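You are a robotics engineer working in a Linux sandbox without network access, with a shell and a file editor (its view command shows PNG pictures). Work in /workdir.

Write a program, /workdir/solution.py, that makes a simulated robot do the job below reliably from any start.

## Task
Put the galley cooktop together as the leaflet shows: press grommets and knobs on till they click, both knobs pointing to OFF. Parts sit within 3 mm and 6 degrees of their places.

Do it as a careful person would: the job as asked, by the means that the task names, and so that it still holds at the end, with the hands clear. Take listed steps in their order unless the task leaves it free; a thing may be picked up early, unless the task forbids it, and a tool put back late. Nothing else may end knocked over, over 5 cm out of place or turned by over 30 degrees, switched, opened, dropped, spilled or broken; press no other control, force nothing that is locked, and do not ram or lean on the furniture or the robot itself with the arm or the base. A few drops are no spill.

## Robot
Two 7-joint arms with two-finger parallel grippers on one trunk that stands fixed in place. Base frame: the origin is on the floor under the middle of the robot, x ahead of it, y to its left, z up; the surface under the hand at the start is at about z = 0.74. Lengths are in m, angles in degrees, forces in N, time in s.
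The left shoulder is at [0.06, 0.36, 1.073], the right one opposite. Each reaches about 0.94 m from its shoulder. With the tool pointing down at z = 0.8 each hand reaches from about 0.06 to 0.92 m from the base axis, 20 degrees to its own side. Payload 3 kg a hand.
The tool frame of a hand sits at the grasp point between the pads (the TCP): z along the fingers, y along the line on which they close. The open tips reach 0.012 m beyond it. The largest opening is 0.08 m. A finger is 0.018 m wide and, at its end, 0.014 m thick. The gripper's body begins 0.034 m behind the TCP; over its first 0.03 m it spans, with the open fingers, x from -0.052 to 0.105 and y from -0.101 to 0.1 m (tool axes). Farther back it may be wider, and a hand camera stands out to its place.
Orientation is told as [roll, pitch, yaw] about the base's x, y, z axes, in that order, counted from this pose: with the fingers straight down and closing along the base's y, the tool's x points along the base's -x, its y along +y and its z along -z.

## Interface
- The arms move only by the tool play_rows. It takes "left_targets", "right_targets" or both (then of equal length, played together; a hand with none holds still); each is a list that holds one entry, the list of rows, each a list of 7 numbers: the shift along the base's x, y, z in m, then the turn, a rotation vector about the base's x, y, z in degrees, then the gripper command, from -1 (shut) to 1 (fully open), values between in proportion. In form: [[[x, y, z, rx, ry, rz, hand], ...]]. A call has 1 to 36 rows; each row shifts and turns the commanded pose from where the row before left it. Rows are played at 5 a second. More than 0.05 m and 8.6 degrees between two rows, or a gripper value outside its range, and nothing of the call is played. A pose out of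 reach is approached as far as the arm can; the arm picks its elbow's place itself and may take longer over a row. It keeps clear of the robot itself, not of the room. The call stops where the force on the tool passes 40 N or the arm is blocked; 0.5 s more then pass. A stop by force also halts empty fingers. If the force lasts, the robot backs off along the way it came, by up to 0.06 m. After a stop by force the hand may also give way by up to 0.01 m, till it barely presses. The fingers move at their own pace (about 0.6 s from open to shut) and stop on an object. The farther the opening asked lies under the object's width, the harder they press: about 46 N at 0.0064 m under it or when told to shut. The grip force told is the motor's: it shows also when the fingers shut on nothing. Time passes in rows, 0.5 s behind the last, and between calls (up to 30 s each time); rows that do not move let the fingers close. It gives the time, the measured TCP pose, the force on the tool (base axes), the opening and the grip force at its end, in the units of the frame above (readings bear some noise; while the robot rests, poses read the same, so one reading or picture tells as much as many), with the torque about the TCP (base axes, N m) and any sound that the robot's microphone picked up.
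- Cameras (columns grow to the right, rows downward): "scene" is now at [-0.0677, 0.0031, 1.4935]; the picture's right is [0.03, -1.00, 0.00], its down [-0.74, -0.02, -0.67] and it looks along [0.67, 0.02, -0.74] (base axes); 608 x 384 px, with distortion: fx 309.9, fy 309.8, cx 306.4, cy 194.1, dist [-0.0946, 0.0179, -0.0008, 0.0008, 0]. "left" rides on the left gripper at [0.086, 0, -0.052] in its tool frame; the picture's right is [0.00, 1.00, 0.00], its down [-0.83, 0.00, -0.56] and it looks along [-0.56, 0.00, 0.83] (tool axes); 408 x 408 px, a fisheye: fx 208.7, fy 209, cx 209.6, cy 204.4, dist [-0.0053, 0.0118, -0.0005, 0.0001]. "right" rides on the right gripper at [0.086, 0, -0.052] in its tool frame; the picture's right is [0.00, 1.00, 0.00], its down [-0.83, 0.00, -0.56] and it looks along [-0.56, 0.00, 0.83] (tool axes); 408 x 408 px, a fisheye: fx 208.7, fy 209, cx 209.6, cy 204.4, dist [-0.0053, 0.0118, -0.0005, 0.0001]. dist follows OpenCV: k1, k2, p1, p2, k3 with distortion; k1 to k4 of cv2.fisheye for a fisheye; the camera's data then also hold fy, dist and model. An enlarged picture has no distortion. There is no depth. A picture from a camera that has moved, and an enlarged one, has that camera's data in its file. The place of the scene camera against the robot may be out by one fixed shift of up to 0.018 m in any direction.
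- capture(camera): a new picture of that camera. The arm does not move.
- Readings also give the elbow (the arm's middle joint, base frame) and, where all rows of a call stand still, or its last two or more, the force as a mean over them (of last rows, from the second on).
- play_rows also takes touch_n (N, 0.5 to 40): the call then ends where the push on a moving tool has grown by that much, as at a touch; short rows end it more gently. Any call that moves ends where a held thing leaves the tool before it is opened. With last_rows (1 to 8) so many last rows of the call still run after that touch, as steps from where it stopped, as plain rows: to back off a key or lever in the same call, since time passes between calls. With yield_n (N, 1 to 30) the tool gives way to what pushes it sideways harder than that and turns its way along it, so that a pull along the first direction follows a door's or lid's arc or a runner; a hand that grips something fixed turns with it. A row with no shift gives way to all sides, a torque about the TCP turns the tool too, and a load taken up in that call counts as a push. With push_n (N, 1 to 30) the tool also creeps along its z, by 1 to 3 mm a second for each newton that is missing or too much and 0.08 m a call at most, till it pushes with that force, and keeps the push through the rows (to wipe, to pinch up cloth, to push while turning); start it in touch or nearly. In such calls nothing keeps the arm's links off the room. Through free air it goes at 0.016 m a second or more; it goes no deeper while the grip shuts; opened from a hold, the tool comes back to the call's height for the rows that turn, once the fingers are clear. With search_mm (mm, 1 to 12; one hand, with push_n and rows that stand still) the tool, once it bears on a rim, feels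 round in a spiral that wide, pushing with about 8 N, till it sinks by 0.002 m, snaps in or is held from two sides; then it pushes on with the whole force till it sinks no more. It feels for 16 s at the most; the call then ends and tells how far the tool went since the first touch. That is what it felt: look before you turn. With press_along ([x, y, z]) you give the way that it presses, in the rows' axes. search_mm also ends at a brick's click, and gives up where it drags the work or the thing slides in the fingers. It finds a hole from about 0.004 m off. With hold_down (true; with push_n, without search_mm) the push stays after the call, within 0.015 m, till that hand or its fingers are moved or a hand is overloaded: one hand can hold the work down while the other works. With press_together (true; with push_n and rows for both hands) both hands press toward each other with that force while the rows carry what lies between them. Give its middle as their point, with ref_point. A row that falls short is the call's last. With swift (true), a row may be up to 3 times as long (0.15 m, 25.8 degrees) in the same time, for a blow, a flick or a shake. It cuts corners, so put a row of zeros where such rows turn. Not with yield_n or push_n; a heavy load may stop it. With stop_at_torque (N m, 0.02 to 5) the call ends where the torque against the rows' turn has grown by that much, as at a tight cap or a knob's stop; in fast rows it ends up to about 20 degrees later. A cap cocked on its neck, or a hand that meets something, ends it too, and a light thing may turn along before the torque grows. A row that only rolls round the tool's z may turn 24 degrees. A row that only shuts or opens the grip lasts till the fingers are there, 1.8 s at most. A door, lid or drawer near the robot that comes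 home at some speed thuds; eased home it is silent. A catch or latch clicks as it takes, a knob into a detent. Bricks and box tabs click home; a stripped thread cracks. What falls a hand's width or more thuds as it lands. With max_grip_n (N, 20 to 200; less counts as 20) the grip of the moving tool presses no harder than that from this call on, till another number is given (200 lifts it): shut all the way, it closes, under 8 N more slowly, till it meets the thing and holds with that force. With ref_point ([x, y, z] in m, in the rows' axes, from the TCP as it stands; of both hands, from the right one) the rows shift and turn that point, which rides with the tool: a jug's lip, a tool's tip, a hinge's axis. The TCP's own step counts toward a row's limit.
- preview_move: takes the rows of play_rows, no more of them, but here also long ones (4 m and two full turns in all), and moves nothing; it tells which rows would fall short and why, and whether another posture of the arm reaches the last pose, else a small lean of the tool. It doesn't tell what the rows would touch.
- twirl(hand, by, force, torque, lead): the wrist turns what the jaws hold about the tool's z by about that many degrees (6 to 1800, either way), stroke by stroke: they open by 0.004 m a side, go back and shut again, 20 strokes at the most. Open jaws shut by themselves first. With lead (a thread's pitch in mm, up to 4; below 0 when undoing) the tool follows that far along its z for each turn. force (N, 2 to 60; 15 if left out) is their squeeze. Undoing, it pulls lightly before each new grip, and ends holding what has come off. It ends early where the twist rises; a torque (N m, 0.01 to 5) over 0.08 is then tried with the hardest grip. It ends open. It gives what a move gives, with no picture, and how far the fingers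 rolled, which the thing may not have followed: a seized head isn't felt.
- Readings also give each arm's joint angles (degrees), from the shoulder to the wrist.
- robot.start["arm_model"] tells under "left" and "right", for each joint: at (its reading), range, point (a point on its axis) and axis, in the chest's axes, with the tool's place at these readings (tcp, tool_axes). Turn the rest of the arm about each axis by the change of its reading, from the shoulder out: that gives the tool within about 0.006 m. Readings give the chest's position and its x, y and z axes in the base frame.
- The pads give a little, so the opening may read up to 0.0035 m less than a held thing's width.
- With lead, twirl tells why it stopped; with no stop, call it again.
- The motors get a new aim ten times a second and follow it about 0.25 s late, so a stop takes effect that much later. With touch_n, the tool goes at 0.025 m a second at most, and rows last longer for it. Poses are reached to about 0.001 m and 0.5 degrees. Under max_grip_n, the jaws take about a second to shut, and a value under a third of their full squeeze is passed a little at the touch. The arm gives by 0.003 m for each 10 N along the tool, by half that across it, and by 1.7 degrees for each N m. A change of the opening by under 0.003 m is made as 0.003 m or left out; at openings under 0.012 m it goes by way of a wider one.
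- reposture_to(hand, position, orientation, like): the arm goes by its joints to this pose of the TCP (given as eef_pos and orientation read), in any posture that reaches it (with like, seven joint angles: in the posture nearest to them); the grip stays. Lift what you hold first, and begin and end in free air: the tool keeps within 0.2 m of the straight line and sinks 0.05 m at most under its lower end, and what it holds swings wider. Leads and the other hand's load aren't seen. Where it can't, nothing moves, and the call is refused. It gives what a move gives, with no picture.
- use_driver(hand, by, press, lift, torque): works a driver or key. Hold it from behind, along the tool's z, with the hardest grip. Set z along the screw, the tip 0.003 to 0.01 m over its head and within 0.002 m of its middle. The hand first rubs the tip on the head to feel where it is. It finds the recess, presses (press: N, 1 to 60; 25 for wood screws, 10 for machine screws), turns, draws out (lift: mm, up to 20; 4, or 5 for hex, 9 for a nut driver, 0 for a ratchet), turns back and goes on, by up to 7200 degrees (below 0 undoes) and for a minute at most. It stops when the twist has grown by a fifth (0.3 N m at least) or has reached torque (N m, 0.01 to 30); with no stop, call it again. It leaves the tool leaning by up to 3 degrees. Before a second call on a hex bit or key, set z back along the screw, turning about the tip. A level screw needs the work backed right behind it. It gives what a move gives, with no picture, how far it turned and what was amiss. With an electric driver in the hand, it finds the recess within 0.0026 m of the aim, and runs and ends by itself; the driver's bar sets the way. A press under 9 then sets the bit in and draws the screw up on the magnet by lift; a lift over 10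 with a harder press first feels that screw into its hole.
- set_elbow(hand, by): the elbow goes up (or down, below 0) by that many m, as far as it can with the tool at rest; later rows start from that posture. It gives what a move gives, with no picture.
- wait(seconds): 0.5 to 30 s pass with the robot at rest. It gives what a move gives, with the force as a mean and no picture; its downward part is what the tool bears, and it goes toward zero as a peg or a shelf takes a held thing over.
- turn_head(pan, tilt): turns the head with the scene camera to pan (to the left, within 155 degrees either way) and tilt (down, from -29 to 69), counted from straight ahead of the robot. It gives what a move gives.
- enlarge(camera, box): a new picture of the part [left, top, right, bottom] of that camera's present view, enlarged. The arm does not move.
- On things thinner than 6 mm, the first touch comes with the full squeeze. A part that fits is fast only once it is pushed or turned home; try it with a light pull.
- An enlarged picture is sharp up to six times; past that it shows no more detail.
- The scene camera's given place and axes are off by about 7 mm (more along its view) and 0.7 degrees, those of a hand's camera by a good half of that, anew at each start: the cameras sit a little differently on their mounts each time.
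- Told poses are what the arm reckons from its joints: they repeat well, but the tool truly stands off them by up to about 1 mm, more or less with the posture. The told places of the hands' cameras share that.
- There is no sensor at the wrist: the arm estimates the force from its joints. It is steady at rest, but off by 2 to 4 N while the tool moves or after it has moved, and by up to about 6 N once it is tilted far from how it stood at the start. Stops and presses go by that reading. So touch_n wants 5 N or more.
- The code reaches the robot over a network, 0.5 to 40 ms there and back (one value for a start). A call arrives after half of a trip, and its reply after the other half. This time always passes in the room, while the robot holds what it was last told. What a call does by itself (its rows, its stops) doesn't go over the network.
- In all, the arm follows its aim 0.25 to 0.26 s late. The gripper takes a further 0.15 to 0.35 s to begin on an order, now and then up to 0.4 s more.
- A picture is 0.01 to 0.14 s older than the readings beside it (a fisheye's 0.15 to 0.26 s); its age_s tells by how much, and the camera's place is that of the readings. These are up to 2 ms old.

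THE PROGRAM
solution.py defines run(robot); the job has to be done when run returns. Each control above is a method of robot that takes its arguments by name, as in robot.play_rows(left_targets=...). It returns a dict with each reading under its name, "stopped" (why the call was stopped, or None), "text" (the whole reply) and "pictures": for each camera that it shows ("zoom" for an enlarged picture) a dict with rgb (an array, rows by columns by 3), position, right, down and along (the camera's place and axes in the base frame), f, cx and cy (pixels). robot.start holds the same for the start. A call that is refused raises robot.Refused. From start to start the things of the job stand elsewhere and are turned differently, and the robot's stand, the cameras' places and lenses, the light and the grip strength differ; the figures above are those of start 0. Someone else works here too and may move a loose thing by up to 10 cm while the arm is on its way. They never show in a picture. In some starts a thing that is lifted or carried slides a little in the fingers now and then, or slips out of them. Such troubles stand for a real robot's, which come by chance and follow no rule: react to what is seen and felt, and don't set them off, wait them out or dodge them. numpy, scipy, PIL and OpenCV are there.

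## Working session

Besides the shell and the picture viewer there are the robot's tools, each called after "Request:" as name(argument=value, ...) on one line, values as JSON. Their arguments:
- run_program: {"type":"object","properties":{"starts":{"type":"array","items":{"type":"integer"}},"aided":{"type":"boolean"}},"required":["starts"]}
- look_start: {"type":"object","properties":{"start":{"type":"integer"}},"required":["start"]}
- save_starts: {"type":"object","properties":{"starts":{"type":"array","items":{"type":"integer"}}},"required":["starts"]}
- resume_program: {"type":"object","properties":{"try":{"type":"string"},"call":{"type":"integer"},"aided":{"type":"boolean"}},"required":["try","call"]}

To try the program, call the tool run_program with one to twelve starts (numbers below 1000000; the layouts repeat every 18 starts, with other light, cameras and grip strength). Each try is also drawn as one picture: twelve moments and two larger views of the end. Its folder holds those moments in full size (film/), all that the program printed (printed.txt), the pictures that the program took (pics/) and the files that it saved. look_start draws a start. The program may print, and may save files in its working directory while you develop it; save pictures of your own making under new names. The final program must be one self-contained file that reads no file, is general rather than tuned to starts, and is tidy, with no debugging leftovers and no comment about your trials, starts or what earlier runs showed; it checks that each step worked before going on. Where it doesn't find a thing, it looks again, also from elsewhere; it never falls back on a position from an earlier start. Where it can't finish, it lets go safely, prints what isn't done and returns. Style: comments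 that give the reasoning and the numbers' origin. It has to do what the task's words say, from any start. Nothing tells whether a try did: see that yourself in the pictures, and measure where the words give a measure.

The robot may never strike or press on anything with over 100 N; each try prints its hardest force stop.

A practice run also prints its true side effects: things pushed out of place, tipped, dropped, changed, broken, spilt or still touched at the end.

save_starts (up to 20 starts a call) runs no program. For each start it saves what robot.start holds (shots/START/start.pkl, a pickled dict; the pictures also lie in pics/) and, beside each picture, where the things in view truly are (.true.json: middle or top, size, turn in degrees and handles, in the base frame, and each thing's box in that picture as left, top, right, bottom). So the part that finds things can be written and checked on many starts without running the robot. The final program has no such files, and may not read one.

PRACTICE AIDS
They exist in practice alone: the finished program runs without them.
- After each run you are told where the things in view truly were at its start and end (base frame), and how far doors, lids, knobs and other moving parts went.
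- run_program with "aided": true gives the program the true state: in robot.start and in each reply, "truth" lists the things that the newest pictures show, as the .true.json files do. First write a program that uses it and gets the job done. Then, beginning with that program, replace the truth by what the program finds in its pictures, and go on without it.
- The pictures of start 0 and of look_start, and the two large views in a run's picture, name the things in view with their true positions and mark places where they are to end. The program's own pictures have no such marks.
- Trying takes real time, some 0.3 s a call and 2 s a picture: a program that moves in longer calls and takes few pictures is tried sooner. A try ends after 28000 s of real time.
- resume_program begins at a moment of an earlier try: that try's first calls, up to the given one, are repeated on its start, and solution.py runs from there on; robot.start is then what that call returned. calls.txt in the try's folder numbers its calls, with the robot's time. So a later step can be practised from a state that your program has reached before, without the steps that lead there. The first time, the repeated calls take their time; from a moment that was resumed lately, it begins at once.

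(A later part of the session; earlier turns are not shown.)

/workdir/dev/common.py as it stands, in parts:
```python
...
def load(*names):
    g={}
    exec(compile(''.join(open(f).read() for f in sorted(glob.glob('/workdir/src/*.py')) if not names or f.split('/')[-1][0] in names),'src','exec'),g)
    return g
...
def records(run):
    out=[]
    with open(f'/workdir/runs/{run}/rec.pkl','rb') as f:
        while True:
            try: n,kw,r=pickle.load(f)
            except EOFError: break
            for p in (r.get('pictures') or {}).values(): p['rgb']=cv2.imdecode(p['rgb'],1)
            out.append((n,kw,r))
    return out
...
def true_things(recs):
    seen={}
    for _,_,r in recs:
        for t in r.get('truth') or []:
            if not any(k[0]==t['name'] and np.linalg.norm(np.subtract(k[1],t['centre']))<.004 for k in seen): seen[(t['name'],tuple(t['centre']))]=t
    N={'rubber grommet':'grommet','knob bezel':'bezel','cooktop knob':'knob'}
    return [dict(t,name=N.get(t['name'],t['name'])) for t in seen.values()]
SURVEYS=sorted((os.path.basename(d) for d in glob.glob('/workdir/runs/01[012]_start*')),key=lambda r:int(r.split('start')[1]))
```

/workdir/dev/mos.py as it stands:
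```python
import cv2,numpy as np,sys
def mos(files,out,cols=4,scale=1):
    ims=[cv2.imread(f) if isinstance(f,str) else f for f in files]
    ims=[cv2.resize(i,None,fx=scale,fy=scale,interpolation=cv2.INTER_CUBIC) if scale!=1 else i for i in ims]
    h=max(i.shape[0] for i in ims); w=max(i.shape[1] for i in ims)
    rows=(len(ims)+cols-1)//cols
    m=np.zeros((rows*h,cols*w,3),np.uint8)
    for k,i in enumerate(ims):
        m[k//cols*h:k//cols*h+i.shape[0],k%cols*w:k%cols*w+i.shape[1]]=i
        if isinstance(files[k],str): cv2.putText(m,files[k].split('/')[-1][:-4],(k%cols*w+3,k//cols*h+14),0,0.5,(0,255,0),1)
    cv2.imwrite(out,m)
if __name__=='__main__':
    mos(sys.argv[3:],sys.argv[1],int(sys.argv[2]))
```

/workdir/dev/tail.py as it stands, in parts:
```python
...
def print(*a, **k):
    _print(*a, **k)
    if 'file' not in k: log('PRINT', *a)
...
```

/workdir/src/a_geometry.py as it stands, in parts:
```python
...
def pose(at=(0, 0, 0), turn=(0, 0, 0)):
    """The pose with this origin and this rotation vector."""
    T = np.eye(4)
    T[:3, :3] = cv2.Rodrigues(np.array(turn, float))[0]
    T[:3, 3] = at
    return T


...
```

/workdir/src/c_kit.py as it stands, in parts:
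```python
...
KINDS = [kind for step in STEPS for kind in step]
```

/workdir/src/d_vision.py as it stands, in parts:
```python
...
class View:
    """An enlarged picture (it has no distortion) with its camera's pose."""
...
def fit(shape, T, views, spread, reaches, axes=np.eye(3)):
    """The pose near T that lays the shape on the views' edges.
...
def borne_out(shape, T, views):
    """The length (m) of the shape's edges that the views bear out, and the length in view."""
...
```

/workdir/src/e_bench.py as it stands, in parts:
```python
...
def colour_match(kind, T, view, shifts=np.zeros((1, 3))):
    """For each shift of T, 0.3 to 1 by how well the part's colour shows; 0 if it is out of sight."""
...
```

```bash
cd /workdir && cut -c1-230 runs/013_start20/log.txt | grep -v '^      ' | head -170
```

```text
[6 9s cpu2] cooktop [438.4, 142.1, 797.0] [0.0, 0.0, 0.1]
[7 9s cpu2] leaflet [698.9, 93.9, 740.2] [-0.0, -0.0, 6.8]
[13 9s cpu15] parts 
   missing []
[16 28s cpu16] calibrated left mount [0.5, -2.6, 3.1] [0.3, -0.3, 0.0] cooktop [460.5, 130.1, 797.5] [-0.0, -0.0, -0.1]
[20 39s cpu16] calibrated right mount [-0.1, 1.0, 2.8] [-0.3, -0.2, -0.1] cooktop [460.4, 129.8, 797.2] [-0.0, 0.0, -0.1]
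[20 39s cpu16] == advance
[21 39s cpu17]    ! preview_move {} None  left hand would fall short: row 6, 7, 8 (row 6: the arm would meet the other arm; short by 0.134 m and 16.0 degrees; another posture of the arm reaches the last pose)
[22 39s cpu17]    ! preview_move {} None  left hand would fall short: row 6, 7, 8 (row 6: the arm would meet the other arm; short by 0.134 m and 0.0 degrees; another posture of the arm reaches the last pose)
[23 39s cpu17]    ! preview_move {} None  left hand would fall short: row 6, 7, 8 (row 6: the arm would meet the other arm; short by 0.134 m and 20.0 degrees; another posture of the arm reaches the last pose)
[24 39s cpu18]    ! preview_move {} None  left hand would fall short: row 6, 7, 8 (row 6: the arm would meet the other arm; short by 0.134 m and 9.0 degrees; another posture of the arm reaches the last pose)
[25 39s cpu18]    ! preview_move {} None  left hand would fall short: row 6, 7, 8 (row 6: the arm would meet the other arm; short by 0.134 m and 6.0 degrees; another posture of the arm reaches the last pose)
[26 39s cpu18]    ! preview_move {} None  left hand would fall short: row 6, 7, 8 (row 6: the arm would meet the other arm; short by 0.133 m and 12.0 degrees; another posture of the arm reaches the last pose)
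[26 39s cpu18]  plan grommet mid[321.6, -268.9, 758.2] tilt0 merit48 None
[27 39s cpu18]    ! preview_move {} None  left hand would fall short: row 6, 7, 8 (row 6: the arm would meet the other arm; short by 0.085 m and 4.0 degrees; no clear posture reaches the last pose from here; it does with the tool 
[28 39s cpu19]    ! preview_move {} None  left hand would fall short: row 6, 7, 8 (row 6: the arm would meet the other arm; short by 0.085 m and 6.0 degrees; another posture of the arm reaches the last pose)
[30 39s cpu19]  plan grommet mid[401.6, -297.8, 758.4] tilt0 merit46 right cost 1.5 seat 3 grasp [401.6, -297.8, 771.4] rpy[-0.0, 0.0, 75.0] place [434.9, 105.5, 811.4] rpy[-0.0, 0.0, 75.0]
[32 45s cpu19]   look True score 1.50 grommet mid[403.2, -297.9, 758.2] tilt0 merit46 moved [1.5, -0.1, -0.2]
[34 45s cpu19]  plan grommet mid[403.2, -297.9, 758.2] tilt0 merit46 right cost 0.5 seat 3 grasp [403.2, -297.9, 771.2] rpy[0.0, 0.0, 75.0] place [434.9, 105.5, 811.4] rpy[-0.0, 0.0, 75.0]
[37 49s cpu19]    ! play_rows {} stopped in row 2 (right hand): the held thing left the tool; the commanded pose is now the measured one  
[37 49s cpu19]   gripped 0.0142 5.4 off [0.9, 0.5, -0.4]
[39 53s cpu20]   load True score 0.85 w 0.0142 shift [0.4, 0.3, 0.2] turn [-0.2, 0.4, -1.1]
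[40 53s cpu20]   drift [0.5, -1.1, 0.2] 0.03
[42 56s cpu20]    ! play_rows {'touch_n': 7} stopped in row 4 (right hand): the force on the tool changed by as much as was asked; the commanded pose now l  
[42 56s cpu20]   lowered True off [0.4, -0.4, -0.6]
[45 58s cpu20]   look True score 1.43 grommet mid[435.3, 104.2, 799.6] tilt0 merit46 moved [-0.1, -0.2, 1.0]
[45 58s cpu20]   offset 1.1 mm 0.0 deg
[45 58s cpu20] == advance
[45 58s cpu20]  press grommet mid[434.9, 105.5, 798.4] tilt0 merit46
[47 61s cpu20]    ! play_rows {'touch_n': 7} stopped in row 5 (right hand): the force on the tool changed by as much as was asked; the commanded pose now l  
[48 64s cpu20]    ! play_rows {'push_n': 30, 'press_along': [0, 0, -1]} None snap 
[49 65s cpu20] == advance
[50 65s cpu20]    ! preview_move {} None  left hand would fall short: row 6, 7, 8 (row 6: the arm would meet the other arm; short by 0.166 m and 4.0 degrees; another posture of the arm reaches the last pose)
[51 65s cpu21]    ! preview_move {} None  left hand would fall short: row 6, 7, 8 (row 6: the arm would meet the other arm; short by 0.165 m and 28.0 degrees; another posture of the arm reaches the last pose)
[52 65s cpu21]    ! preview_move {} None  left hand would fall short: row 6, 7, 8 (row 6: the arm would meet the other arm; short by 0.108 m and 3.0 degrees; another posture of the arm reaches the last pose)
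[53 65s cpu21]    ! preview_move {} None  left hand would fall short: row 5, 6, 7, 8 (row 5: the arm would meet the other arm; short by 0.01 m and 2.0 degrees; another posture of the arm reaches the last pose)
[54 65s cpu22]    ! preview_move {} None  left hand would fall short: row 5, 6, 7, 8 (row 5: the arm would meet the other arm; short by 0.049 m and 6.0 degrees; another posture of the arm reaches the last pose)
[55 65s cpu22]    ! preview_move {} None  left hand would fall short: row 5, 6, 7, 8 (row 5: the arm would meet the other arm; short by 0.03 m and 4.0 degrees; another posture of the arm reaches the last pose)
[55 65s cpu22]  plan grommet mid[321.6, -268.9, 758.2] tilt0 merit48 None
[57 65s cpu22]  plan grommet mid[530.1, -208.2, 758.1] tilt0 merit45 right cost 0.5 seat 2 grasp [530.1, -208.2, 771.1] rpy[-0.0, 0.0, 45.0] place [549.7, -9.7, 811.4] rpy[-0.0, 0.0, 60.0]
[59 71s cpu22]   look True score 1.52 grommet mid[531.0, -207.6, 758.4] tilt0 merit45 moved [1.0, 0.6, 0.3]
[61 71s cpu23]  plan grommet mid[531.0, -207.6, 758.4] tilt0 merit45 right cost -0.5 seat 2 grasp [531.0, -207.6, 771.4] rpy[0.0, 0.0, 45.0] place [549.7, -9.7, 811.4] rpy[-0.0, 0.0, 60.0]
[64 76s cpu23]   gripped 0.0154 2.7 off [0.3, 0.2, 0.4]
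[66 78s cpu23]   load True score 0.87 w 0.0161 shift [0.9, -0.3, 0.3] turn [-0.2, 0.0, -0.3]
[67 78s cpu23]   drift [0.4, -0.3, -0.4] -0.04
[69 81s cpu23]    ! play_rows {'touch_n': 7} stopped in row 4 (right hand): the force on the tool changed by as much as was asked; the commanded pose now l  
[69 81s cpu23]   lowered True off [-0.0, 0.7, 0.9]
[72 84s cpu23]   look True score 1.33 grommet mid[550.1, -10.6, 799.3] tilt0 merit45 moved [-0.0, -0.5, 1.3]
[72 84s cpu23]   offset 1.4 mm 0.0 deg
[72 84s cpu23] == advance
[72 84s cpu23]  press grommet mid[549.7, -9.7, 798.4] tilt0 merit45
[74 87s cpu23]    ! play_rows {'touch_n': 7} stopped in row 5 (right hand): the force on the tool changed by as much as was asked; the commanded pose now l  
[75 89s cpu23]    ! play_rows {'push_n': 30, 'press_along': [0, 0, -1]} None snap 
[76 90s cpu23] == advance
[77 90s cpu24]    ! preview_move {} None  left hand would fall short: row 6, 7, 8 (row 6: the arm would meet the other arm; short by 0.095 m and 1.0 degrees; another posture of the arm reaches the last pose)
[79 90s cpu24]  plan grommet mid[321.6, -268.9, 758.2] tilt0 merit48 right cost 4.2 seat 0 grasp [320.3, -268.5, 771.6] rpy[-0.0, 10.0, -15.0] place [551.0, 153.3, 811.7] rpy[0.0, 10.0, 135.0]
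[81 95s cpu24]   look True score 1.41 grommet mid[324.4, -269.7, 758.7] tilt0 merit48 moved [2.8, -0.8, 0.6]
[83 95s cpu24]  plan grommet mid[324.4, -269.7, 758.7] tilt0 merit48 right cost 3.9 seat 0 grasp [320.2, -268.5, 772.6] rpy[-0.0, 10.0, -15.0] place [553.1, 151.2, 812.3] rpy[0.0, 10.0, 135.0]
[86 99s cpu24]    ! play_rows {} stopped in row 2 (right hand): the held thing left the tool; the commanded pose is now the measured one  
[86 99s cpu24]   gripped 0.0144 4.6 off [-0.0, -0.1, 0.6]
[88 104s cpu24]   load True score 0.68 w 0.0144 shift [1.2, -1.0, 1.7] turn [-0.5, 0.1, -0.4]
[89 104s cpu25]   drift [0.3, -0.5, -0.0] 0.01
[91 107s cpu25]   lowered True off [0.6, -0.9, -2.0]
[94 109s cpu25]   look True score 1.15 grommet mid[550.3, 154.3, 799.8] tilt0 merit48 moved [-0.0, 0.5, 1.5]
[94 109s cpu25]   offset 1.6 mm 0.0 deg
[94 109s cpu25] == advance
[94 109s cpu25]  press grommet mid[550.0, 154.3, 798.4] tilt0 merit48
[96 112s cpu25]    ! play_rows {'touch_n': 7} stopped in row 5 (right hand): the force on the tool changed by as much as was asked; the commanded pose now l  
[97 114s cpu25]    ! play_rows {'push_n': 30, 'press_along': [0, 0, -1]} None snap 
[98 116s cpu25] == advance
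[100 116s cpu25]  plan grommet mid[459.6, -298.9, 758.6] tilt0 merit45 right cost 1.0 seat 1 grasp [459.6, -298.9, 771.6] rpy[-0.0, 0.0, 75.0] place [435.2, 269.5, 811.3] rpy[-0.0, 0.0, 75.0]
[102 119s cpu25]   look True score 1.43 grommet mid[461.1, -299.0, 758.4] tilt0 merit45 moved [1.5, -0.1, -0.2]
[104 119s cpu25]  plan grommet mid[461.1, -299.0, 758.4] tilt0 merit45 right cost 0.0 seat 1 grasp [461.1, -299.0, 771.4] rpy[0.0, 0.0, 75.0] place [435.2, 269.5, 811.3] rpy[-0.0, 0.0, 75.0]
[107 123s cpu25]   gripped 0.0142 4.6 off [-0.2, 0.3, -0.2]
[109 127s cpu26]   load True score 0.87 w 0.0156 shift [1.4, 0.6, -0.1] turn [0.3, -0.1, -0.8]
[110 127s cpu26]   drift [0.6, -1.4, 0.2] 0.03
[112 130s cpu26]    ! play_rows {'touch_n': 7} stopped in row 4 (right hand): the force on the tool changed by as much as was asked; the commanded pose now l  
[113 137s cpu26]    ! play_rows {'push_n': 10, 'search_mm': 4, 'press_along': [0, 0, -1]} stopped in row 3 (right hand): it sank and bears again, or is held from two sides; the commanded pose is now t  
[113 137s cpu26]   lowered True off [-0.6, 0.6, -1.2]
[116 139s cpu26]   look True score 1.26 grommet mid[435.0, 268.9, 799.8] tilt0 merit45 moved [-0.8, 0.7, 1.3]
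[116 139s cpu26]   offset 1.7 mm 0.0 deg
[116 139s cpu26] == advance
[116 139s cpu26]  press grommet mid[435.2, 269.5, 798.3] tilt0 merit45
[118 142s cpu26]    ! play_rows {'touch_n': 7} stopped in row 5 (right hand): the force on the tool changed by as much as was asked; the commanded pose now l  
[119 145s cpu26]    ! play_rows {'push_n': 30, 'press_along': [0, 0, -1]} None snap 
[120 146s cpu26] == advance
[121 146s cpu26]    ! preview_move {} None  left hand would fall short: row 8 (row 8: the arm would meet the other arm; short by 0.072 m and 4.0 degrees; no clear posture reaches the last pose from here; it does with the tool turn
[123 146s cpu26]  plan small burner crown mid[520.3, -112.1, 759.9] tilt0 merit25 right cost 0.2 seat 0 grasp [520.3, -112.1, 773.4] rpy[-0.0, 0.0, 75.0] place [492.3, 47.9, 823.4] rpy[-0.0, 0.0, 60.0]
[125 149s cpu27]   look True score 1.29 small burner crown mid[520.8, -112.5, 759.8] tilt0 merit25 moved [0.5, -0.5, -0.1]
[127 149s cpu27]  plan small burner crown mid[520.8, -112.5, 759.8] tilt0 merit25 right cost -0.8 seat 0 grasp [520.8, -112.5, 773.3] rpy[0.0, 0.0, 75.0] place [492.3, 47.9, 823.4] rpy[-0.0, 0.0, 60.0]
[130 154s cpu27]   gripped 0.043 44.1 off [-0.0, 0.0, 0.5]
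[132 157s cpu27]   load True score 0.98 w 0.043 shift [0.0, 0.4, -0.0] turn [-0.1, -0.1, 1.2]
[133 157s cpu27]   drift [0.0, -0.8, 0.1] -0.02
[135 159s cpu27]   lowered True off [0.5, 0.4, -0.1]
[138 162s cpu27]   look True score 1.11 small burner crown mid[492.3, 47.9, 808.8] tilt0 merit25 moved [-0.0, 0.9, -1.1]
[138 162s cpu27]   offset 1.4 mm 0.0 deg
[138 162s cpu27] == advance
[140 162s cpu28]  plan large burner crown mid[630.7, -278.5, 759.8] tilt0 merit13 right cost 0.2 seat 0 grasp [630.7, -278.5, 773.3] rpy[-0.0, 0.0, 30.0] place [492.6, 211.9, 823.3] rpy[-0.0, 0.0, 75.0]
[142 166s cpu28]   look True score 1.11 large burner crown mid[632.2, -278.4, 759.8] tilt0 merit13 moved [1.5, 0.0, -0.1]
[144 166s cpu28]  plan large burner crown mid[632.2, -278.4, 759.8] tilt0 merit13 right cost -0.8 seat 0 grasp [632.2, -278.4, 773.3] rpy[0.0, 0.0, 30.0] place [492.6, 211.9, 823.3] rpy[-0.0, 0.0, 75.0]
[147 171s cpu28]   gripped 0.0566 44.2 off [0.6, 0.7, -0.3]
[149 174s cpu28]   load True score 0.32 w 0.0566 shift [0.9, -0.2, 0.1] turn [-0.0, 0.1, -1.4]
[150 174s cpu29]   drift [0.4, -0.1, 0.2] -0.02
[152 177s cpu29]   lowered True off [0.5, 0.3, -0.4]
[155 180s cpu29]   look True score 0.93 large burner crown mid[492.1, 212.5, 808.6] tilt0 merit13 moved [-0.9, 0.7, -1.4]
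[155 180s cpu29]   offset 1.8 mm 0.0 deg
[155 180s cpu29] == advance
[157 180s cpu29]  plan large burner disc mid[630.8, -164.4, 757.3] tilt0 merit66 right cost 1.7 seat 0 grasp [630.8, -164.4, 768.3] rpy[-0.0, 0.0, 45.0] place [492.6, 211.9, 832.8] rpy[0.0, 0.0, 105.0]
[159 183s cpu30]   look True score 1.03 large burner disc mid[632.2, -163.7, 756.7] tilt0 merit66 moved [1.4, 0.7, -0.6]
[161 183s cpu30]  plan large burner disc mid[632.2, -163.7, 756.7] tilt0 merit66 right cost 1.6 seat 0 grasp [632.2, -163.7, 767.7] rpy[0.0, 0.0, 45.0] place [492.6, 211.9, 832.8] rpy[-0.0, 0.0, 75.0]
[164 188s cpu30]   gripped 0.0571 44.4 off [-0.0, -0.1, -0.1]
[166 191s cpu30]   load True score 1.47 w 0.0571 shift [1.5, 0.2, -0.5] turn [-0.2, 0.1, 0.6]
[167 191s cpu30]   drift [0.5, -0.4, 0.1] -0.14
[169 194s cpu30]   lowered True off [0.5, 0.3, 0.3]
[172 196s cpu30]   look True score 1.71 large burner disc mid[493.8, 212.0, 822.1] tilt0 merit66 moved [0.7, 0.5, 0.2]
[172 196s cpu30]   offset 0.9 mm 0.0 deg
[172 196s cpu30] == advance
[173 196s cpu30]    ! preview_move {} None  left hand would fall short: row 5, 6, 7, 8 (row 5: the arm would meet the other arm; short by 0.083 m and 5.0 degrees; no clear posture reaches the last pose from here; it does with the 
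[175 196s cpu31]  plan small burner disc mid[475.0, -195.1, 756.8] tilt0 merit52 right cost 2.5 seat 0 grasp [475.0, -195.1, 767.8] rpy[-0.0, 0.0, 45.0] place [492.3, 47.9, 832.9] rpy[-0.0, 0.0, 60.0]
[177 200s cpu31]   look True score 1.20 small burner disc mid[476.4, -194.8, 756.9] tilt0 merit52 moved [1.4, 0.3, 0.1]
[179 200s cpu31]  plan small burner disc mid[476.4, -194.8, 756.9] tilt0 merit52 right cost 1.5 seat 0 grasp [476.4, -194.8, 767.9] rpy[0.0, 0.0, 45.0] place [492.3, 47.9, 832.9] rpy[-0.0, 0.0, 60.0]
[182 204s cpu31]   gripped 0.0427 43.8 off [-0.0, -0.0, 0.4]
[184 207s cpu31]   load True score 1.71 w 0.0427 shift [1.6, 0.1, -0.5] turn [-0.0, 0.2, -3.6]
[185 207s cpu31]   drift [0.6, -0.7, 0.5] 0.01
[187 209s cpu31]   lowered True off [0.0, 0.0, -0.0]
[190 212s cpu31]   look True score 1.23 small burner disc mid[493.3, 47.5, 821.8] tilt0 merit52 moved [0.4, 0.3, -0.5]
[190 212s cpu31]   offset 0.7 mm 0.0 deg
[190 212s cpu31] == advance
[192 212s cpu32]    ! preview_move {} None  left hand would fall short: row 15, 16 (row 15: the arm would meet the other arm; short by 0.031 m and 10.0 degrees; no clear posture reaches the last pose from here; it does with the to
[194 212s cpu32]  plan pan support mid[587.3, 434.4, 773.5] tilt0 merit212 left cost 0.2 seat 0 grasp [561.7, 420.6, 799.6] rpy[-0.0, -0.0, 28.0] place [463.6, 211.9, 846.3] rpy[-0.0, 0.0, -0.0]
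[197 222s cpu32]   look True score 0.87 pan support mid[585.6, 434.7, 772.8] tilt0 merit212 moved [-1.7, 0.3, -0.7]
[199 222s cpu32]  plan pan support mid[585.6, 434.7, 772.8] tilt0 merit212 left cost -0.8 seat 0 grasp [560.1, 421.1, 799.0] rpy[-0.0, 0.0, 28.0] place [463.6, 211.9, 846.3] rpy[-0.0, 0.0, -0.0]
[202 226s cpu32]   gripped 0.0053 43.7 off [0.1, -0.2, 0.0]
[204 229s cpu32]   load True score 0.76 w 0.0053 shift [-2.2, -0.4, 2.0] turn [-0.5, 0.2, 0.4]
[205 229s cpu32]   drift [-1.4, -0.1, -0.2] 0.06
[207 232s cpu32]    ! play_rows {'touch_n': 7} stopped in row 4 (left hand): the force on the tool changed by as much as was asked; the commanded pose now li  
[207 232s cpu32]   lowered True off [0.2, 0.2, -0.7]
[210 234s cpu33]   look True score 0.66 pan support mid[489.3, 212.0, 820.8] tilt0 merit212 moved [-1.9, 0.1, 0.8]
[210 234s cpu33]   offset 2.1 mm 0.2 deg
[210 234s cpu33] == advance
[212 234s cpu33]  plan pan support mid[397.7, 458.6, 773.6] tilt0 merit359 left cost 0.8 seat 1 grasp [408.3, 485.6, 799.7] rpy[-0.0, -0.0, -111.0] place [463.3, 47.9, 846.4] rpy[-0.0, 0.0, -0.0]
[214 238s cpu33]   look True score 0.93 pan support mid[399.9, 462.1, 772.8] tilt0 merit359 moved [2.2, 3.6, -0.8]
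[216 238s cpu33]  plan pan support mid[399.9, 462.1, 772.8] tilt0 merit359 left cost -0.3 seat 1 grasp [410.4, 489.1, 799.0] rpy[-0.0, 0.0, -111.0] place [463.3, 47.9, 846.4] rpy[-0.0, 0.0, -0.0]
[219 243s cpu33]   gripped 0.005 44.8 off [-0.3, 0.2, 0.3]
[221 246s cpu34]   load True score 0.57 w 0.005 shift [-1.5, 1.0, 1.7] turn [-0.4, 0.0, 0.1]
[222 246s cpu34]   drift [1.2, -1.1, -0.5] -0.1
[224 250s cpu34]    ! play_rows {'touch_n': 7} stopped in row 4 (left hand): the force on the tool changed by as much as was asked; the commanded pose now li  
[224 250s cpu34]   lowered True off [-0.1, 0.5, -0.1]
[227 252s cpu35]   look True score 0.67 pan support mid[495.7, 46.7, 820.8] tilt0 merit359 moved [2.2, -0.1, 1.1]
[227 252s cpu35]   offset 2.5 mm 0.3 deg
[227 252s cpu35] == advance
[229 252s cpu35]  plan bezel mid[404.8, -190.0, 753.6] tilt0 merit86 left cost 3.1 seat 1 grasp [404.9, -190.0, 762.3] rpy[-0.0, -0.0, -75.0] place [374.4, 70.1, 810.1] rpy[-0.0, -0.0, -60.0]
[231 256s cpu35]   look False score -0.92 bezel mid[404.8, -190.0, 753.6] tilt0 merit86 moved [0.0, 0.0, 0.0]
[231 256s cpu35] PRINT Looking round again: the bezel isn't where it was seen.
[233 263s cpu36] leaflet [720.7, 81.0, 740.6] [-0.0, -0.0, 6.6]
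[239 263s cpu39] parts 
   missing []
[239 263s cpu39] == advance
[241 263s cpu40]  plan bezel mid[405.0, -189.8, 753.6] tilt0 merit87 left cost 3.1 seat 1 grasp [405.0, -189.8, 762.3] rpy[0.0, 0.0, -75.0] place [374.4, 70.1, 810.1] rpy[-0.0, -0.0, -60.0]
[243 274s cpu40]   look False score -0.71 bezel mid[405.0, -189.8, 753.6] tilt0 merit87 moved [0.0, 0.0, 0.0]
[243 274s cpu40] PRINT Looking round again: the bezel isn't where it was seen.
[245 282s cpu40] leaflet [720.7, 81.0, 740.6] [-0.0, -0.0, 6.6]
[251 282s cpu44] parts 
   missing []
[251 282s cpu44] == advance
[253 282s cpu44]  plan bezel mid[405.1, -189.9, 753.4] tilt0 merit87 left cost 3.3 seat 1 grasp [405.1, -189.9, 762.1] rpy[0.0, 0.0, -75.0] place [374.4, 70.1, 810.1] rpy[-0.0, -0.0, -60.0]
[255 294s cpu45]   look False score -0.81 bezel mid[405.1, -189.9, 753.4] tilt0 merit87 moved [0.0, 0.0, 0.0]
[255 294s cpu45] PRINT Looking round again: the bezel isn't where it was seen.
[257 301s cpu45] leaflet [720.8, 81.0, 740.5] [-0.0, -0.0, 6.6]
[263 301s cpu49] parts 
```

View /workdir/runs/013_start20/film.png

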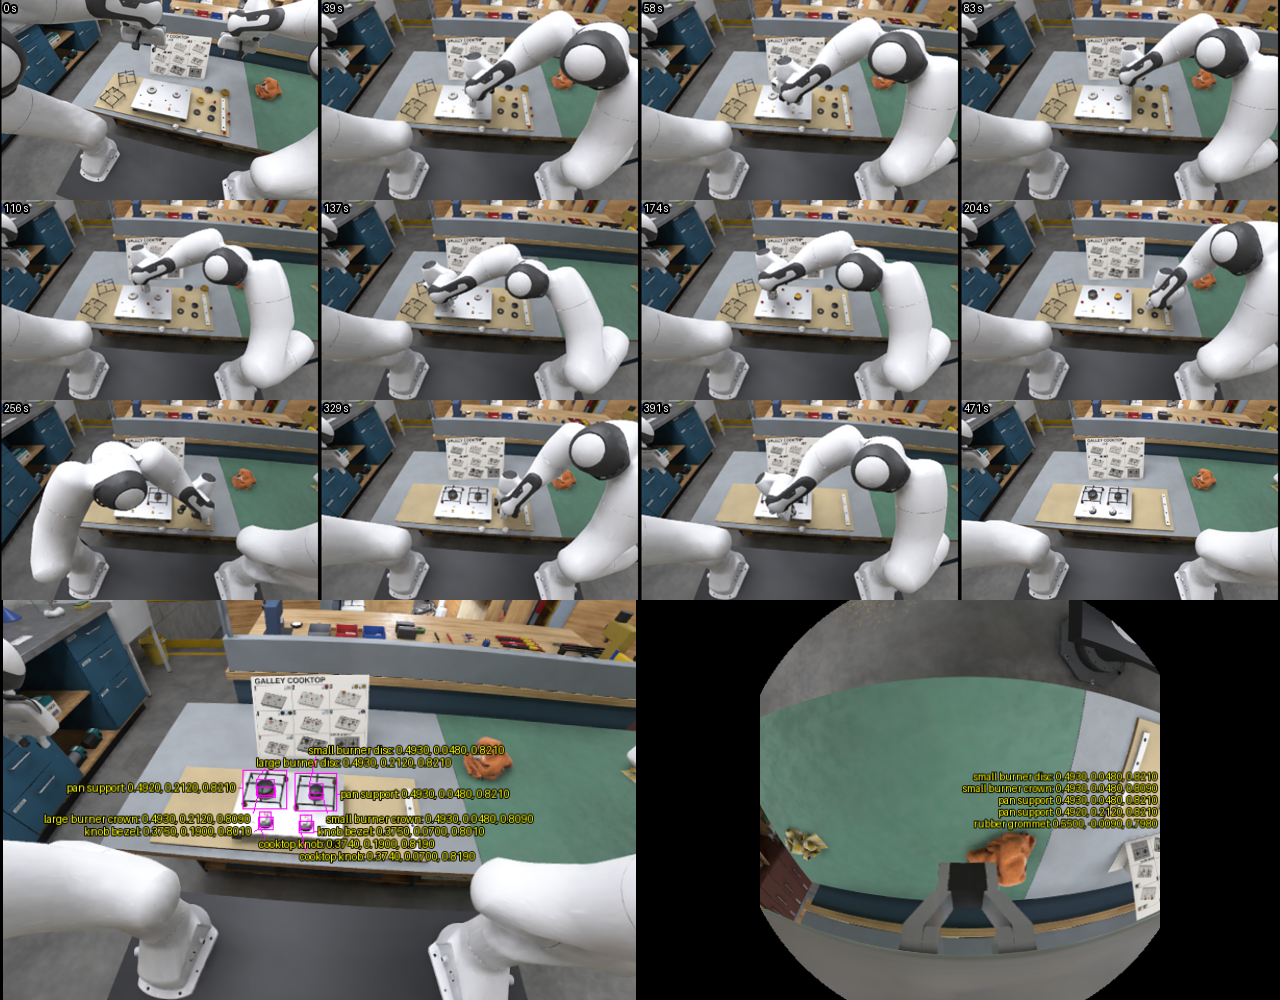

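```bash
cd /workdir && ls -la --time-style=full-iso solution.py runs/013_start20 | cut -c1-120; ls --time-style=full-iso -l runs/013_start20/pics | sed -n '2p;$p'; ls runs/013_start20/pics | wc -l; cut -c1-200 runs/013_start20/log.txt | grep -v '^      ' | tail -n +171; ls runs/013_start20/pics | tr '\n' ' ' | cut -c1-600
```

```text
-rw-r--r-- 1 agent agent 91985 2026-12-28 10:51:04.717699059 +0000 solution.py

runs/013_start20:
total 28352
drwxr-xr-x  4 agent agent     4096 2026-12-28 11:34:03.504453722 +0000 .
drwxr-xr-x 36 agent agent     4096 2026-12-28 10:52:48.120349314 +0000 ..
-rw-r--r--  1 agent agent     8259 1970-01-01 00:00:00.000000000 +0000 calls.txt
drwxr-xr-x  2 agent agent     4096 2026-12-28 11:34:03.420453718 +0000 film
-rw-r--r--  1 agent agent  1573565 1970-01-01 00:00:00.000000000 +0000 film.png
-rw-r--r--  1 agent agent    28299 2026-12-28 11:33:09.672271216 +0000 log.txt
drwxr-xr-x  2 agent agent    12288 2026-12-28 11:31:34.797467137 +0000 pics
-rw-r--r--  1 agent agent      309 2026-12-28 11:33:09.672271216 +0000 printed.txt
-rw-r--r--  1 agent agent 27045869 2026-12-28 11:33:09.672271216 +0000 rec.pkl
-rw-r--r--  1 agent agent    91985 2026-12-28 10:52:48.129113145 +0000 solution.py
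-rw-r--r--  1 agent agent   239449 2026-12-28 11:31:36.013438746 +0000 states.pkl
-rw-r--r-- 1 agent agent    273 1970-01-01 00:00:00.000000000 +0000 000_left.json
-rw-r--r-- 1 agent agent 186426 1970-01-01 00:00:00.000000000 +0000 412_zoom.png
226
   missing []
[263 301s cpu49] == advance
[265 301s cpu49]  plan bezel mid[404.9, -189.9, 753.7] tilt0 merit87 left cost 3.0 seat 1 grasp [404.9, -189.9, 762.4] rpy[0.0, 0.0, -75.0] place [374.4, 70.1, 810.1] rpy[-0.0, -0.0, -60.0]
[267 312s cpu50]   look False score -0.80 bezel mid[404.9, -189.9, 753.7] tilt0 merit87 moved [0.0, 0.0, 0.0]
[267 312s cpu50] PRINT Looking round again: the bezel isn't where it was seen.
[269 319s cpu50] leaflet [720.8, 81.2, 740.5] [-0.0, -0.0, 6.6]
[275 319s cpu53] parts 
   missing []
[275 319s cpu53] == advance
[277 319s cpu53]  plan bezel mid[427.4, -100.9, 753.1] tilt0 merit83 right cost 4.0 seat 0 grasp [427.5, -103.9, 761.9] rpy[0.0, 0.0, 90.0] place [373.8, 187.2, 810.1] rpy[-0.0, 0.0, 75.0]
[279 327s cpu54]   look True score 0.42 bezel mid[427.1, -101.6, 753.2] tilt0 merit83 moved [-0.3, -0.7, 0.0]
[281 327s cpu54]  plan bezel mid[427.1, -101.6, 753.2] tilt0 merit83 right cost 3.0 seat 0 grasp [427.2, -104.6, 761.9] rpy[0.0, 0.0, 90.0] place [373.8, 187.2, 810.1] rpy[-0.0, 0.0, 75.0]
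[284 332s cpu54]   gripped 0.0425 43.7 off [0.3, 0.6, 0.2]
[286 336s cpu54]   load True score 1.51 w 0.0425 shift [-0.4, 3.9, -0.1] turn [-0.2, -0.2, 2.1]
[287 336s cpu54]   drift [0.2, -1.2, 0.2] 0.26
[289 338s cpu54]   lowered True off [0.2, 0.2, -0.3]
[292 341s cpu54]   look True score 1.52 bezel mid[375.1, 189.1, 801.5] tilt0 merit83 moved [0.3, 0.2, -0.1]
[292 341s cpu54]   offset 0.4 mm 0.0 deg
[292 341s cpu54] == advance
[294 341s cpu54]    ! preview_move {} None  left hand would fall short: row 10, 11, 12, 13, 14, 15, 16 (row 10: the arm would meet the other arm; short by 0.025 m and 1.0 degrees; no clear posture rea
[296 341s cpu55]    ! preview_move {} None  left hand would fall short: row 10, 11, 12, 13, 14, 15, 16 (row 10: the arm would meet the other arm; short by 0.009 m and 1.0 degrees; no clear posture rea
[298 341s cpu55]    ! preview_move {} None  left hand would fall short: row 10, 11, 12, 13, 14, 15, 16 (row 10: the arm would meet the other arm; short by 0.014 m and 4.0 degrees; no clear posture rea
[300 341s cpu55]    ! preview_move {} None  left hand would fall short: row 10, 11, 12, 13, 14, 15, 16 (row 10: the arm would meet the other arm; short by 0.018 m and 5.0 degrees; no clear posture rea
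[302 341s cpu55]  plan bezel mid[405.0, -189.8, 753.7] tilt0 merit82 right cost 3.3 seat 1 grasp [405.0, -189.8, 762.4] rpy[0.0, 0.0, 45.0] place [374.4, 70.1, 810.1] rpy[0.0, 0.0, 105.0]
[304 346s cpu55]   look False score -0.10 bezel mid[405.0, -189.8, 753.7] tilt0 merit82 moved [0.0, 0.0, 0.0]
[304 346s cpu55] PRINT Looking round again: the bezel isn't where it was seen.
[306 351s cpu56] leaflet [720.7, 80.8, 740.6] [-0.0, -0.0, 6.6]
[312 351s cpu59] parts 
   missing []
[312 351s cpu59] == advance
[314 351s cpu59]  plan bezel mid[404.8, -189.7, 753.9] tilt0 merit81 right cost 3.1 seat 1 grasp [404.8, -189.7, 762.6] rpy[0.0, 0.0, 45.0] place [374.4, 70.1, 810.1] rpy[0.0, 0.0, 105.0]
[316 359s cpu60]   look True score 0.01 bezel mid[406.3, -190.0, 753.2] tilt0 merit81 moved [1.5, -0.3, -0.7]
[318 359s cpu60]  plan bezel mid[406.3, -190.0, 753.2] tilt0 merit81 right cost 2.8 seat 1 grasp [406.3, -190.0, 761.9] rpy[0.0, 0.0, 45.0] place [374.4, 70.1, 810.1] rpy[0.0, 0.0, 105.0]
[321 364s cpu60]   gripped 0.043 43.7 off [-0.2, 0.9, 0.4]
[323 369s cpu60]   load True score 0.98 w 0.043 shift [1.0, 0.4, -0.1] turn [-0.2, -0.2, -2.9]
[324 369s cpu61]   drift [0.9, -1.6, 0.3] 0.02
[326 372s cpu61]    ! play_rows {'touch_n': 7} stopped in row 4 (right hand): the force on the tool changed by as much as was asked; the commanded pose now l  
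[326 372s cpu61]   lowered True off [-0.6, 0.5, -0.4]
[329 374s cpu61]   look True score 1.44 bezel mid[374.9, 68.8, 801.3] tilt0 merit81 moved [-0.4, 0.4, -0.4]
[329 374s cpu61]   offset 0.6 mm 0.0 deg
[329 374s cpu61] == advance
[330 374s cpu61]    ! preview_move {} None  left hand would fall short: row 6, 7, 8 (row 6: the arm would meet the other arm; short by 0.052 m and 2.0 degrees; another posture of the arm reaches the l
[331 374s cpu61]    ! preview_move {} None  left hand would fall short: row 6, 7, 8 (row 6: the arm would meet the other arm; short by 0.042 m and 7.0 degrees; no clear posture reaches the last pose f
[332 374s cpu61]    ! preview_move {} None  left hand would fall short: row 6, 7, 8 (row 6: the arm would meet the other arm; short by 0.034 m and 0.0 degrees; another posture of the arm reaches the l
[334 374s cpu61]  plan knob mid[295.9, -124.2, 761.2] tilt27 merit70 right cost 2.6 seat 0 grasp [295.0, -123.9, 763.5] rpy[-15.0, -3.0, 24.0] place [374.5, 190.4, 821.8] rpy[0.0, 20.0, 105.0]
[336 379s cpu62]   look True score 1.29 knob mid[297.3, -124.9, 759.5] tilt28 merit70 moved [1.4, -0.7, -1.7]
[338 379s cpu62]  plan knob mid[297.3, -124.9, 759.5] tilt28 merit70 right cost 2.6 seat 1 grasp [297.8, -124.4, 762.3] rpy[-7.0, 3.0, 13.0] place [374.4, 72.0, 821.7] rpy[0.0, 30.0, 90.0]
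[341 385s cpu62]   gripped 0.0331 43.9 off [-0.5, 0.1, -0.5]
[343 388s cpu62]   load True score 1.16 w 0.0331 shift [0.1, -0.4, 0.9] turn [-0.3, 0.6, -0.6]
[344 388s cpu62]   drift [0.7, -0.4, -0.7] -0.04
[346 391s cpu62]    ! play_rows {'touch_n': 7} stopped in row 5 (right hand): the force on the tool changed by as much as was asked; the commanded pose now l  
[346 391s cpu62]   lowered True off [0.1, 0.4, 0.7]
[349 394s cpu62]   look True score 1.50 knob mid[374.8, 69.6, 820.7] tilt1 merit70 moved [-0.2, -0.1, 2.0]
[349 394s cpu62]   offset 2.0 mm 1.1 deg
[349 394s cpu62] == advance
[349 394s cpu62]  press knob mid[374.3, 70.1, 819.4] tilt0 merit70
[352 408s cpu62]    ! play_rows {'touch_n': 7} stopped in row 6 (left hand): the force on the tool changed by as much as was asked; the commanded pose now li  
[353 411s cpu62]    ! play_rows {'push_n': 30, 'press_along': [0, 0, -1]} None snap 
[354 412s cpu62] == advance
[355 412s cpu63]    ! preview_move {} None  right hand would fall short: row 8 (row 8: the arm would meet the other arm; short by 0.067 m and 3.0 degrees; no clear posture reaches the last pose from h
[357 412s cpu63]    ! preview_move {} None  right hand would fall short: row 9, 10, 11, 12, 13, 14, 15, 16 (row 9: the arm would meet the other arm; short by 0.018 m and 7.0 degrees; no clear posture 
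[359 412s cpu63]  plan knob mid[293.1, 12.3, 760.1] tilt23 merit65 left cost 2.7 seat 0 grasp [296.4, 10.4, 762.8] rpy[12.0, -10.0, -23.0] place [376.8, 194.0, 820.7] rpy[-0.0, 10.0, 60.0]
[361 415s cpu64]   look True score 0.84 knob mid[292.0, 12.3, 758.5] tilt21 merit65 moved [-1.1, 0.0, -1.6]
[363 415s cpu64]  plan knob mid[292.0, 12.3, 758.5] tilt21 merit65 left cost 1.8 seat 0 grasp [292.7, 11.7, 760.7] rpy[9.0, -9.0, -25.0] place [375.4, 191.5, 821.2] rpy[-0.0, 10.0, 60.0]
[366 421s cpu64]   gripped 0.0336 43.7 off [0.2, 0.6, 0.3]
[368 425s cpu65]   load True score 0.39 w 0.0336 shift [-1.1, 0.9, 2.5] turn [0.2, 1.8, -1.1]
[369 425s cpu65]   drift [-1.3, -2.0, 0.5] -0.03
[371 428s cpu65]    ! play_rows {'touch_n': 7} stopped in row 4 (left hand): the force on the tool changed by as much as was asked; the commanded pose now li  
[372 444s cpu65]    ! play_rows {'push_n': 10, 'search_mm': 4, 'press_along': [0, 0, -1]} stopped in row 3 (left hand): it sank and bears again, or is held from two sides; the commanded pose is now th
[372 444s cpu65]   lowered True off [0.5, 1.9, -1.3]
[375 446s cpu66]   look True score 0.35 knob mid[373.2, 188.3, 820.2] tilt2 merit65 moved [-0.0, 0.2, 0.3]
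[375 446s cpu66]   offset 0.3 mm 2.8 deg
[375 446s cpu66] == advance
[375 446s cpu66]  press knob mid[374.6, 190.1, 819.4] tilt0 merit65
[378 460s cpu66]    ! play_rows {'touch_n': 7} stopped in row 5 (right hand): the force on the tool changed by as much as was asked; the commanded pose now l  
[379 463s cpu66]    ! play_rows {'push_n': 30, 'press_along': [0, 0, -1]} None snap 
[381 471s cpu66] PRINT The cooktop is put together.
[381 471s cpu66] end
000_left.json 000_left.png 000_right.json 000_right.png 000_scene.json 000_scene.png 005_scene.json 005_scene.png 006_zoom.json 006_zoom.png 007_zoom.json 007_zoom.png 008_zoom.json 008_zoom.png 009_zoom.json 009_zoom.png 010_zoom.json 010_zoom.png 011_zoom.json 011_zoom.png 012_zoom.json 012_zoom.png 013_zoom.json 013_zoom.png 014_zoom.json 014_zoom.png 017_zoom.json 017_zoom.png 018_zoom.json 018_zoom.png 022_zoom.json 022_zoom.png 023_zoom.json 023_zoom.png 036_zoom.json 036_zoom.png 044_zoom.json 044_zoom.png 045_zoom.json 045_zoom.png 050_zoom.json 050_zoom.png 067_zoom.json 067_zoom.png 
```

```bash
cd /workdir && for d in runs/011_* runs/012_*; do echo $d $(stat -c %y $d/solution.py | cut -c12-19) $(stat -c %y $d/log.txt | cut -c12-19) $(stat -c %y $d/film | cut -c12-19); done; head -50 runs/013_start20/calls.txt; nproc; uptime
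```

```text
runs/011_start20 10:26:09 10:28:07 10:28:23
runs/011_start21 10:26:05 10:28:07 10:28:25
runs/011_start22 10:25:08 10:27:19 10:27:37
runs/011_start23 10:26:03 10:27:53 10:28:11
runs/011_start24 10:25:07 10:27:18 10:27:37
runs/011_start25 10:26:08 10:27:58 10:28:15
runs/011_start26 10:25:08 10:27:00 10:27:22
runs/011_start27 10:25:05 10:27:15 10:27:32
runs/012_start28 10:30:14 10:32:15 10:32:35
runs/012_start29 10:30:02 10:32:02 10:32:19
runs/012_start30 10:29:19 10:31:21 10:31:40
runs/012_start31 10:30:02 10:32:03 10:32:19
runs/012_start32 10:29:11 10:31:13 10:31:32
runs/012_start33 10:29:16 10:31:08 10:31:25
runs/012_start34 10:29:58 10:32:01 10:32:18
runs/012_start35 10:29:19 10:31:18 10:31:36
1 3.4 s play_rows
2 7.7 s play_rows
3 8.8 s turn_head
4 8.8 s capture
5 8.9 s enlarge
6 9.5 s enlarge
7 10.4 s enlarge
8 10.6 s enlarge
9 10.7 s enlarge
10 10.7 s enlarge
11 10.8 s enlarge
12 10.8 s enlarge
13 10.8 s enlarge
14 27.8 s play_rows
15 27.8 s enlarge
16 27.8 s enlarge
17 32.6 s play_rows
18 39.1 s play_rows
19 39.1 s enlarge
20 39.1 s enlarge
21 39.8 s preview_move
22 40.1 s preview_move
23 40.5 s preview_move
24 40.8 s preview_move
25 41.1 s preview_move
26 41.4 s preview_move
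27 41.8 s preview_move
28 42.1 s preview_move
29 42.5 s preview_move
30 42.5 s preview_move
31 45.0 s play_rows
32 45.0 s enlarge
33 45.4 s preview_move
34 45.4 s preview_move
35 46.3 s play_rows
36 48.0 s play_rows
37 49.3 s play_rows
38 52.8 s play_rows
39 52.8 s enlarge
40 52.9 s enlarge
41 53.9 s play_rows
42 55.5 s play_rows
43 56.6 s play_rows
44 57.8 s play_rows
45 57.8 s enlarge
46 59.4 s play_rows
47 61.1 s play_rows
48 63.6 s play_rows
49 64.7 s play_rows
50 65.1 s preview_move
2
 11:38:14 up  3:00,  0 users,  load average: 0.00, 0.01, 0.05
```

```bash
cd /workdir/dev && cat > show.py <<'EOF'
"""show.py RUN call call ... : mosaic of the pictures of these calls"""
from common import *
R=records(sys.argv[1]); ims=[]
off=int(os.environ.get('OFF',0))
for c in sys.argv[2:]:
    for k,p in R[int(c)-off][2]['pictures'].items():
        im=p['rgb'][...,::-1].copy(); cv2.putText(im,f'{c} {k}',(4,16),0,.5,(0,255,0),1); ims.append(im)
mos(ims,'m.png',min(3,len(ims)))
EOF
python show.py 013_start20 231 279 304 316 368 375
```

```text
(no output)
```

View /workdir/dev/m.png

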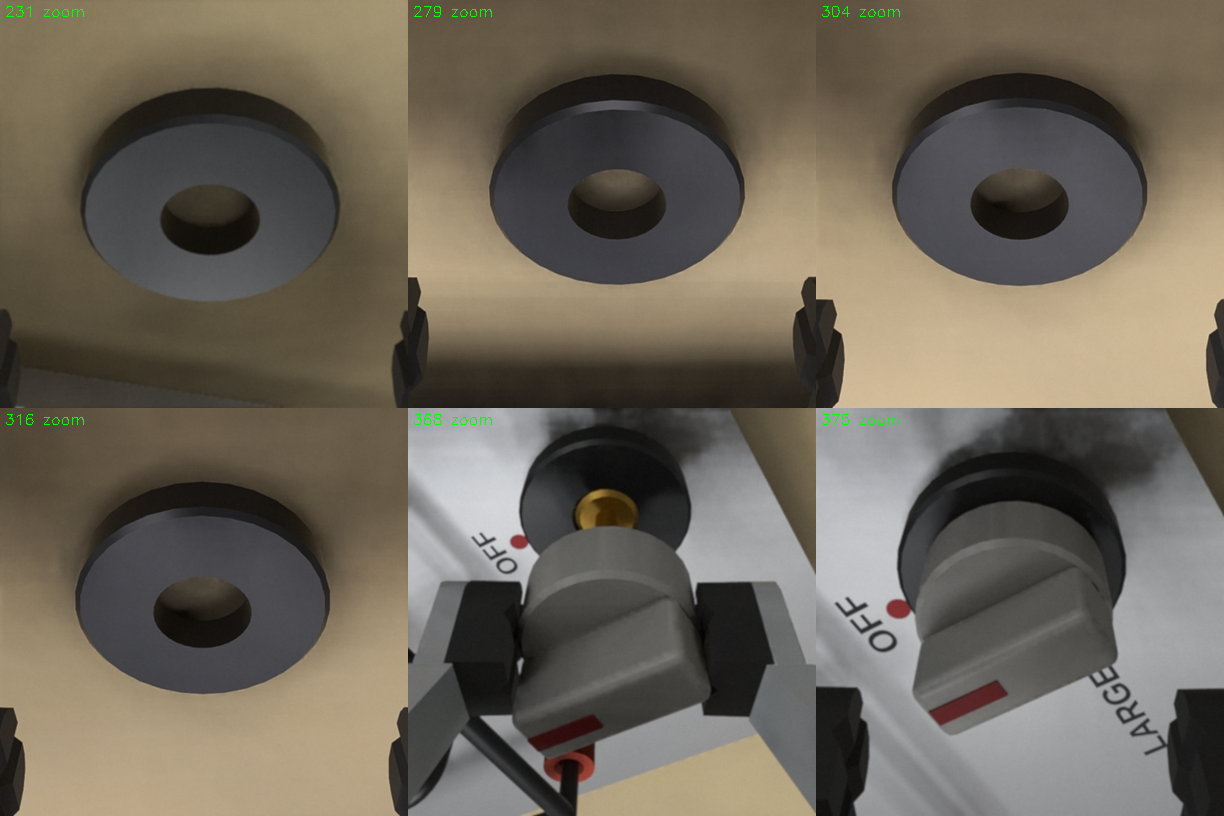

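```bash
cd /workdir/dev && cat > t.py <<'EOF'
from common import *
g=load(); globals().update(g)
R=records('013_start20'); S=pickle.load(open('/workdir/runs/013_start20/states.pkl','rb')); st=pickle.loads(S[227])
k=KINDS[-2]
for c,a in ((231,0),(304,1)):
    v=View(R[c][2]['pictures']['zoom'],st['arms'][a]['mount']); T=fit(k.shape,pose((.405,-.19,.749)),[v],[6]*3+[15]*3,[3,2,1,1])
    f,t=borne_out(k.shape,T,[v]); print(f/t,colour_match(k,T,v))
print(R[368][2].keys()); print(R[368][2]['truth'][:2]); print(R[37][2]['text'])
for s in ('1','23','26','30'):
    run=[r for r in SURVEYS if r.endswith('start'+s)][0]; tr=true_things(records(run)); B=np.array([t for t in tr if t['name']=='cooktop body'][0]['centre'][:2]+[.797])
    print(s,[(((np.array(t['centre'])-B)*1000).round().tolist(),t['tilt']) for t in tr if t['name']=='grommet'])
EOF
python t.py
```

```text
0.7943441270887308 [0.529402]
0.8424955697324934 [0.67146504]
dict_keys(['stopped', 'text', '2.38 times; it has an f, cx and cy of its own', 'truth', 'pictures'])
[{'name': 'pan support', 'centre': [0.493, 0.048, 0.821], 'size': [0.122, 0.122, 0.047], 'yaw': -90.0, 'tilt': 0, 'foot_top_z': [0.797, 0.844]}, {'name': 'pan support', 'centre': [0.492, 0.212, 0.821], 'size': [0.122, 0.122, 0.047], 'yaw': 90.0, 'tilt': 0, 'foot_top_z': [0.797, 0.844]}]
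clock: 49.3
left_eef_pos: [0.3614, 0.72, 1.1003]
left_orientation: [-0.2, 0.2, 0.0]
left_contact_force: [0.1, 0.4, -1.6]
left_mean force: [0.05, 0.45, -1.63]
left_moment: [0.09, -0.01, -0.03]
left_gripper_width: 0.06
left_grasp_force: 0.0
left_joint angles: [-17.9, -16.9, -29.7, 130.1, -9.1, 65.2, -42.7]
left_elbow: [0.0249, 0.3918, 1.3959]
right_eef_pos: [0.4041, -0.2974, 0.7708]
right_orientation: [0.0, -0.1, 74.9]
right_contact_force: [-1.1, 1.0, 1.3]
right_mean force: [-1.08, 0.93, 1.37]
right_moment: [-0.12, -0.13, -0.03]
right_gripper_width: 0.0142
right_grasp_force: 5.4
right_joint angles: [5.0, 14.9, 2.6, 162.2, -10.3, 2.9, -57.1]
right_elbow: [0.22, -0.342, 1.3568]
right joints allow a turn about the tool's z of: [230.0, -190.0]
chest position: [0.0001, 0.0001, 1.0732]
chest axes: [[1.0, 0.0, 0.0], [0.0, 1.0, 0.0], [0.0, 0.0, 1.0]]
head pan, tilt: [3.9, 53.0]
stopped in row 2 (right hand): the held thing left the tool; the commanded pose is now the measured one
1 [([-153.0, -423.0, -39.0], 0), ([-88.0, -200.0, -39.0], 0), ([30.0, -438.0, -49.0], 77), ([164.0, -359.0, -39.0], 0)]
23 [([44.0, -413.0, -39.0], 7), ([-59.0, -372.0, -39.0], 0), ([3.0, -264.0, -39.0], 0), ([220.0, -247.0, -49.0], 90)]
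26 [([-105.0, -395.0, -38.0], 0), ([-70.0, -365.0, -40.0], 90), ([-3.0, -442.0, -48.0], 180), ([189.0, -303.0, -48.0], 0)]
30 [([-155.0, -440.0, -48.0], 0), ([-27.0, -440.0, -48.0], 180), ([46.0, -427.0, -39.0], 0), ([171.0, -202.0, -39.0], 0)]
```

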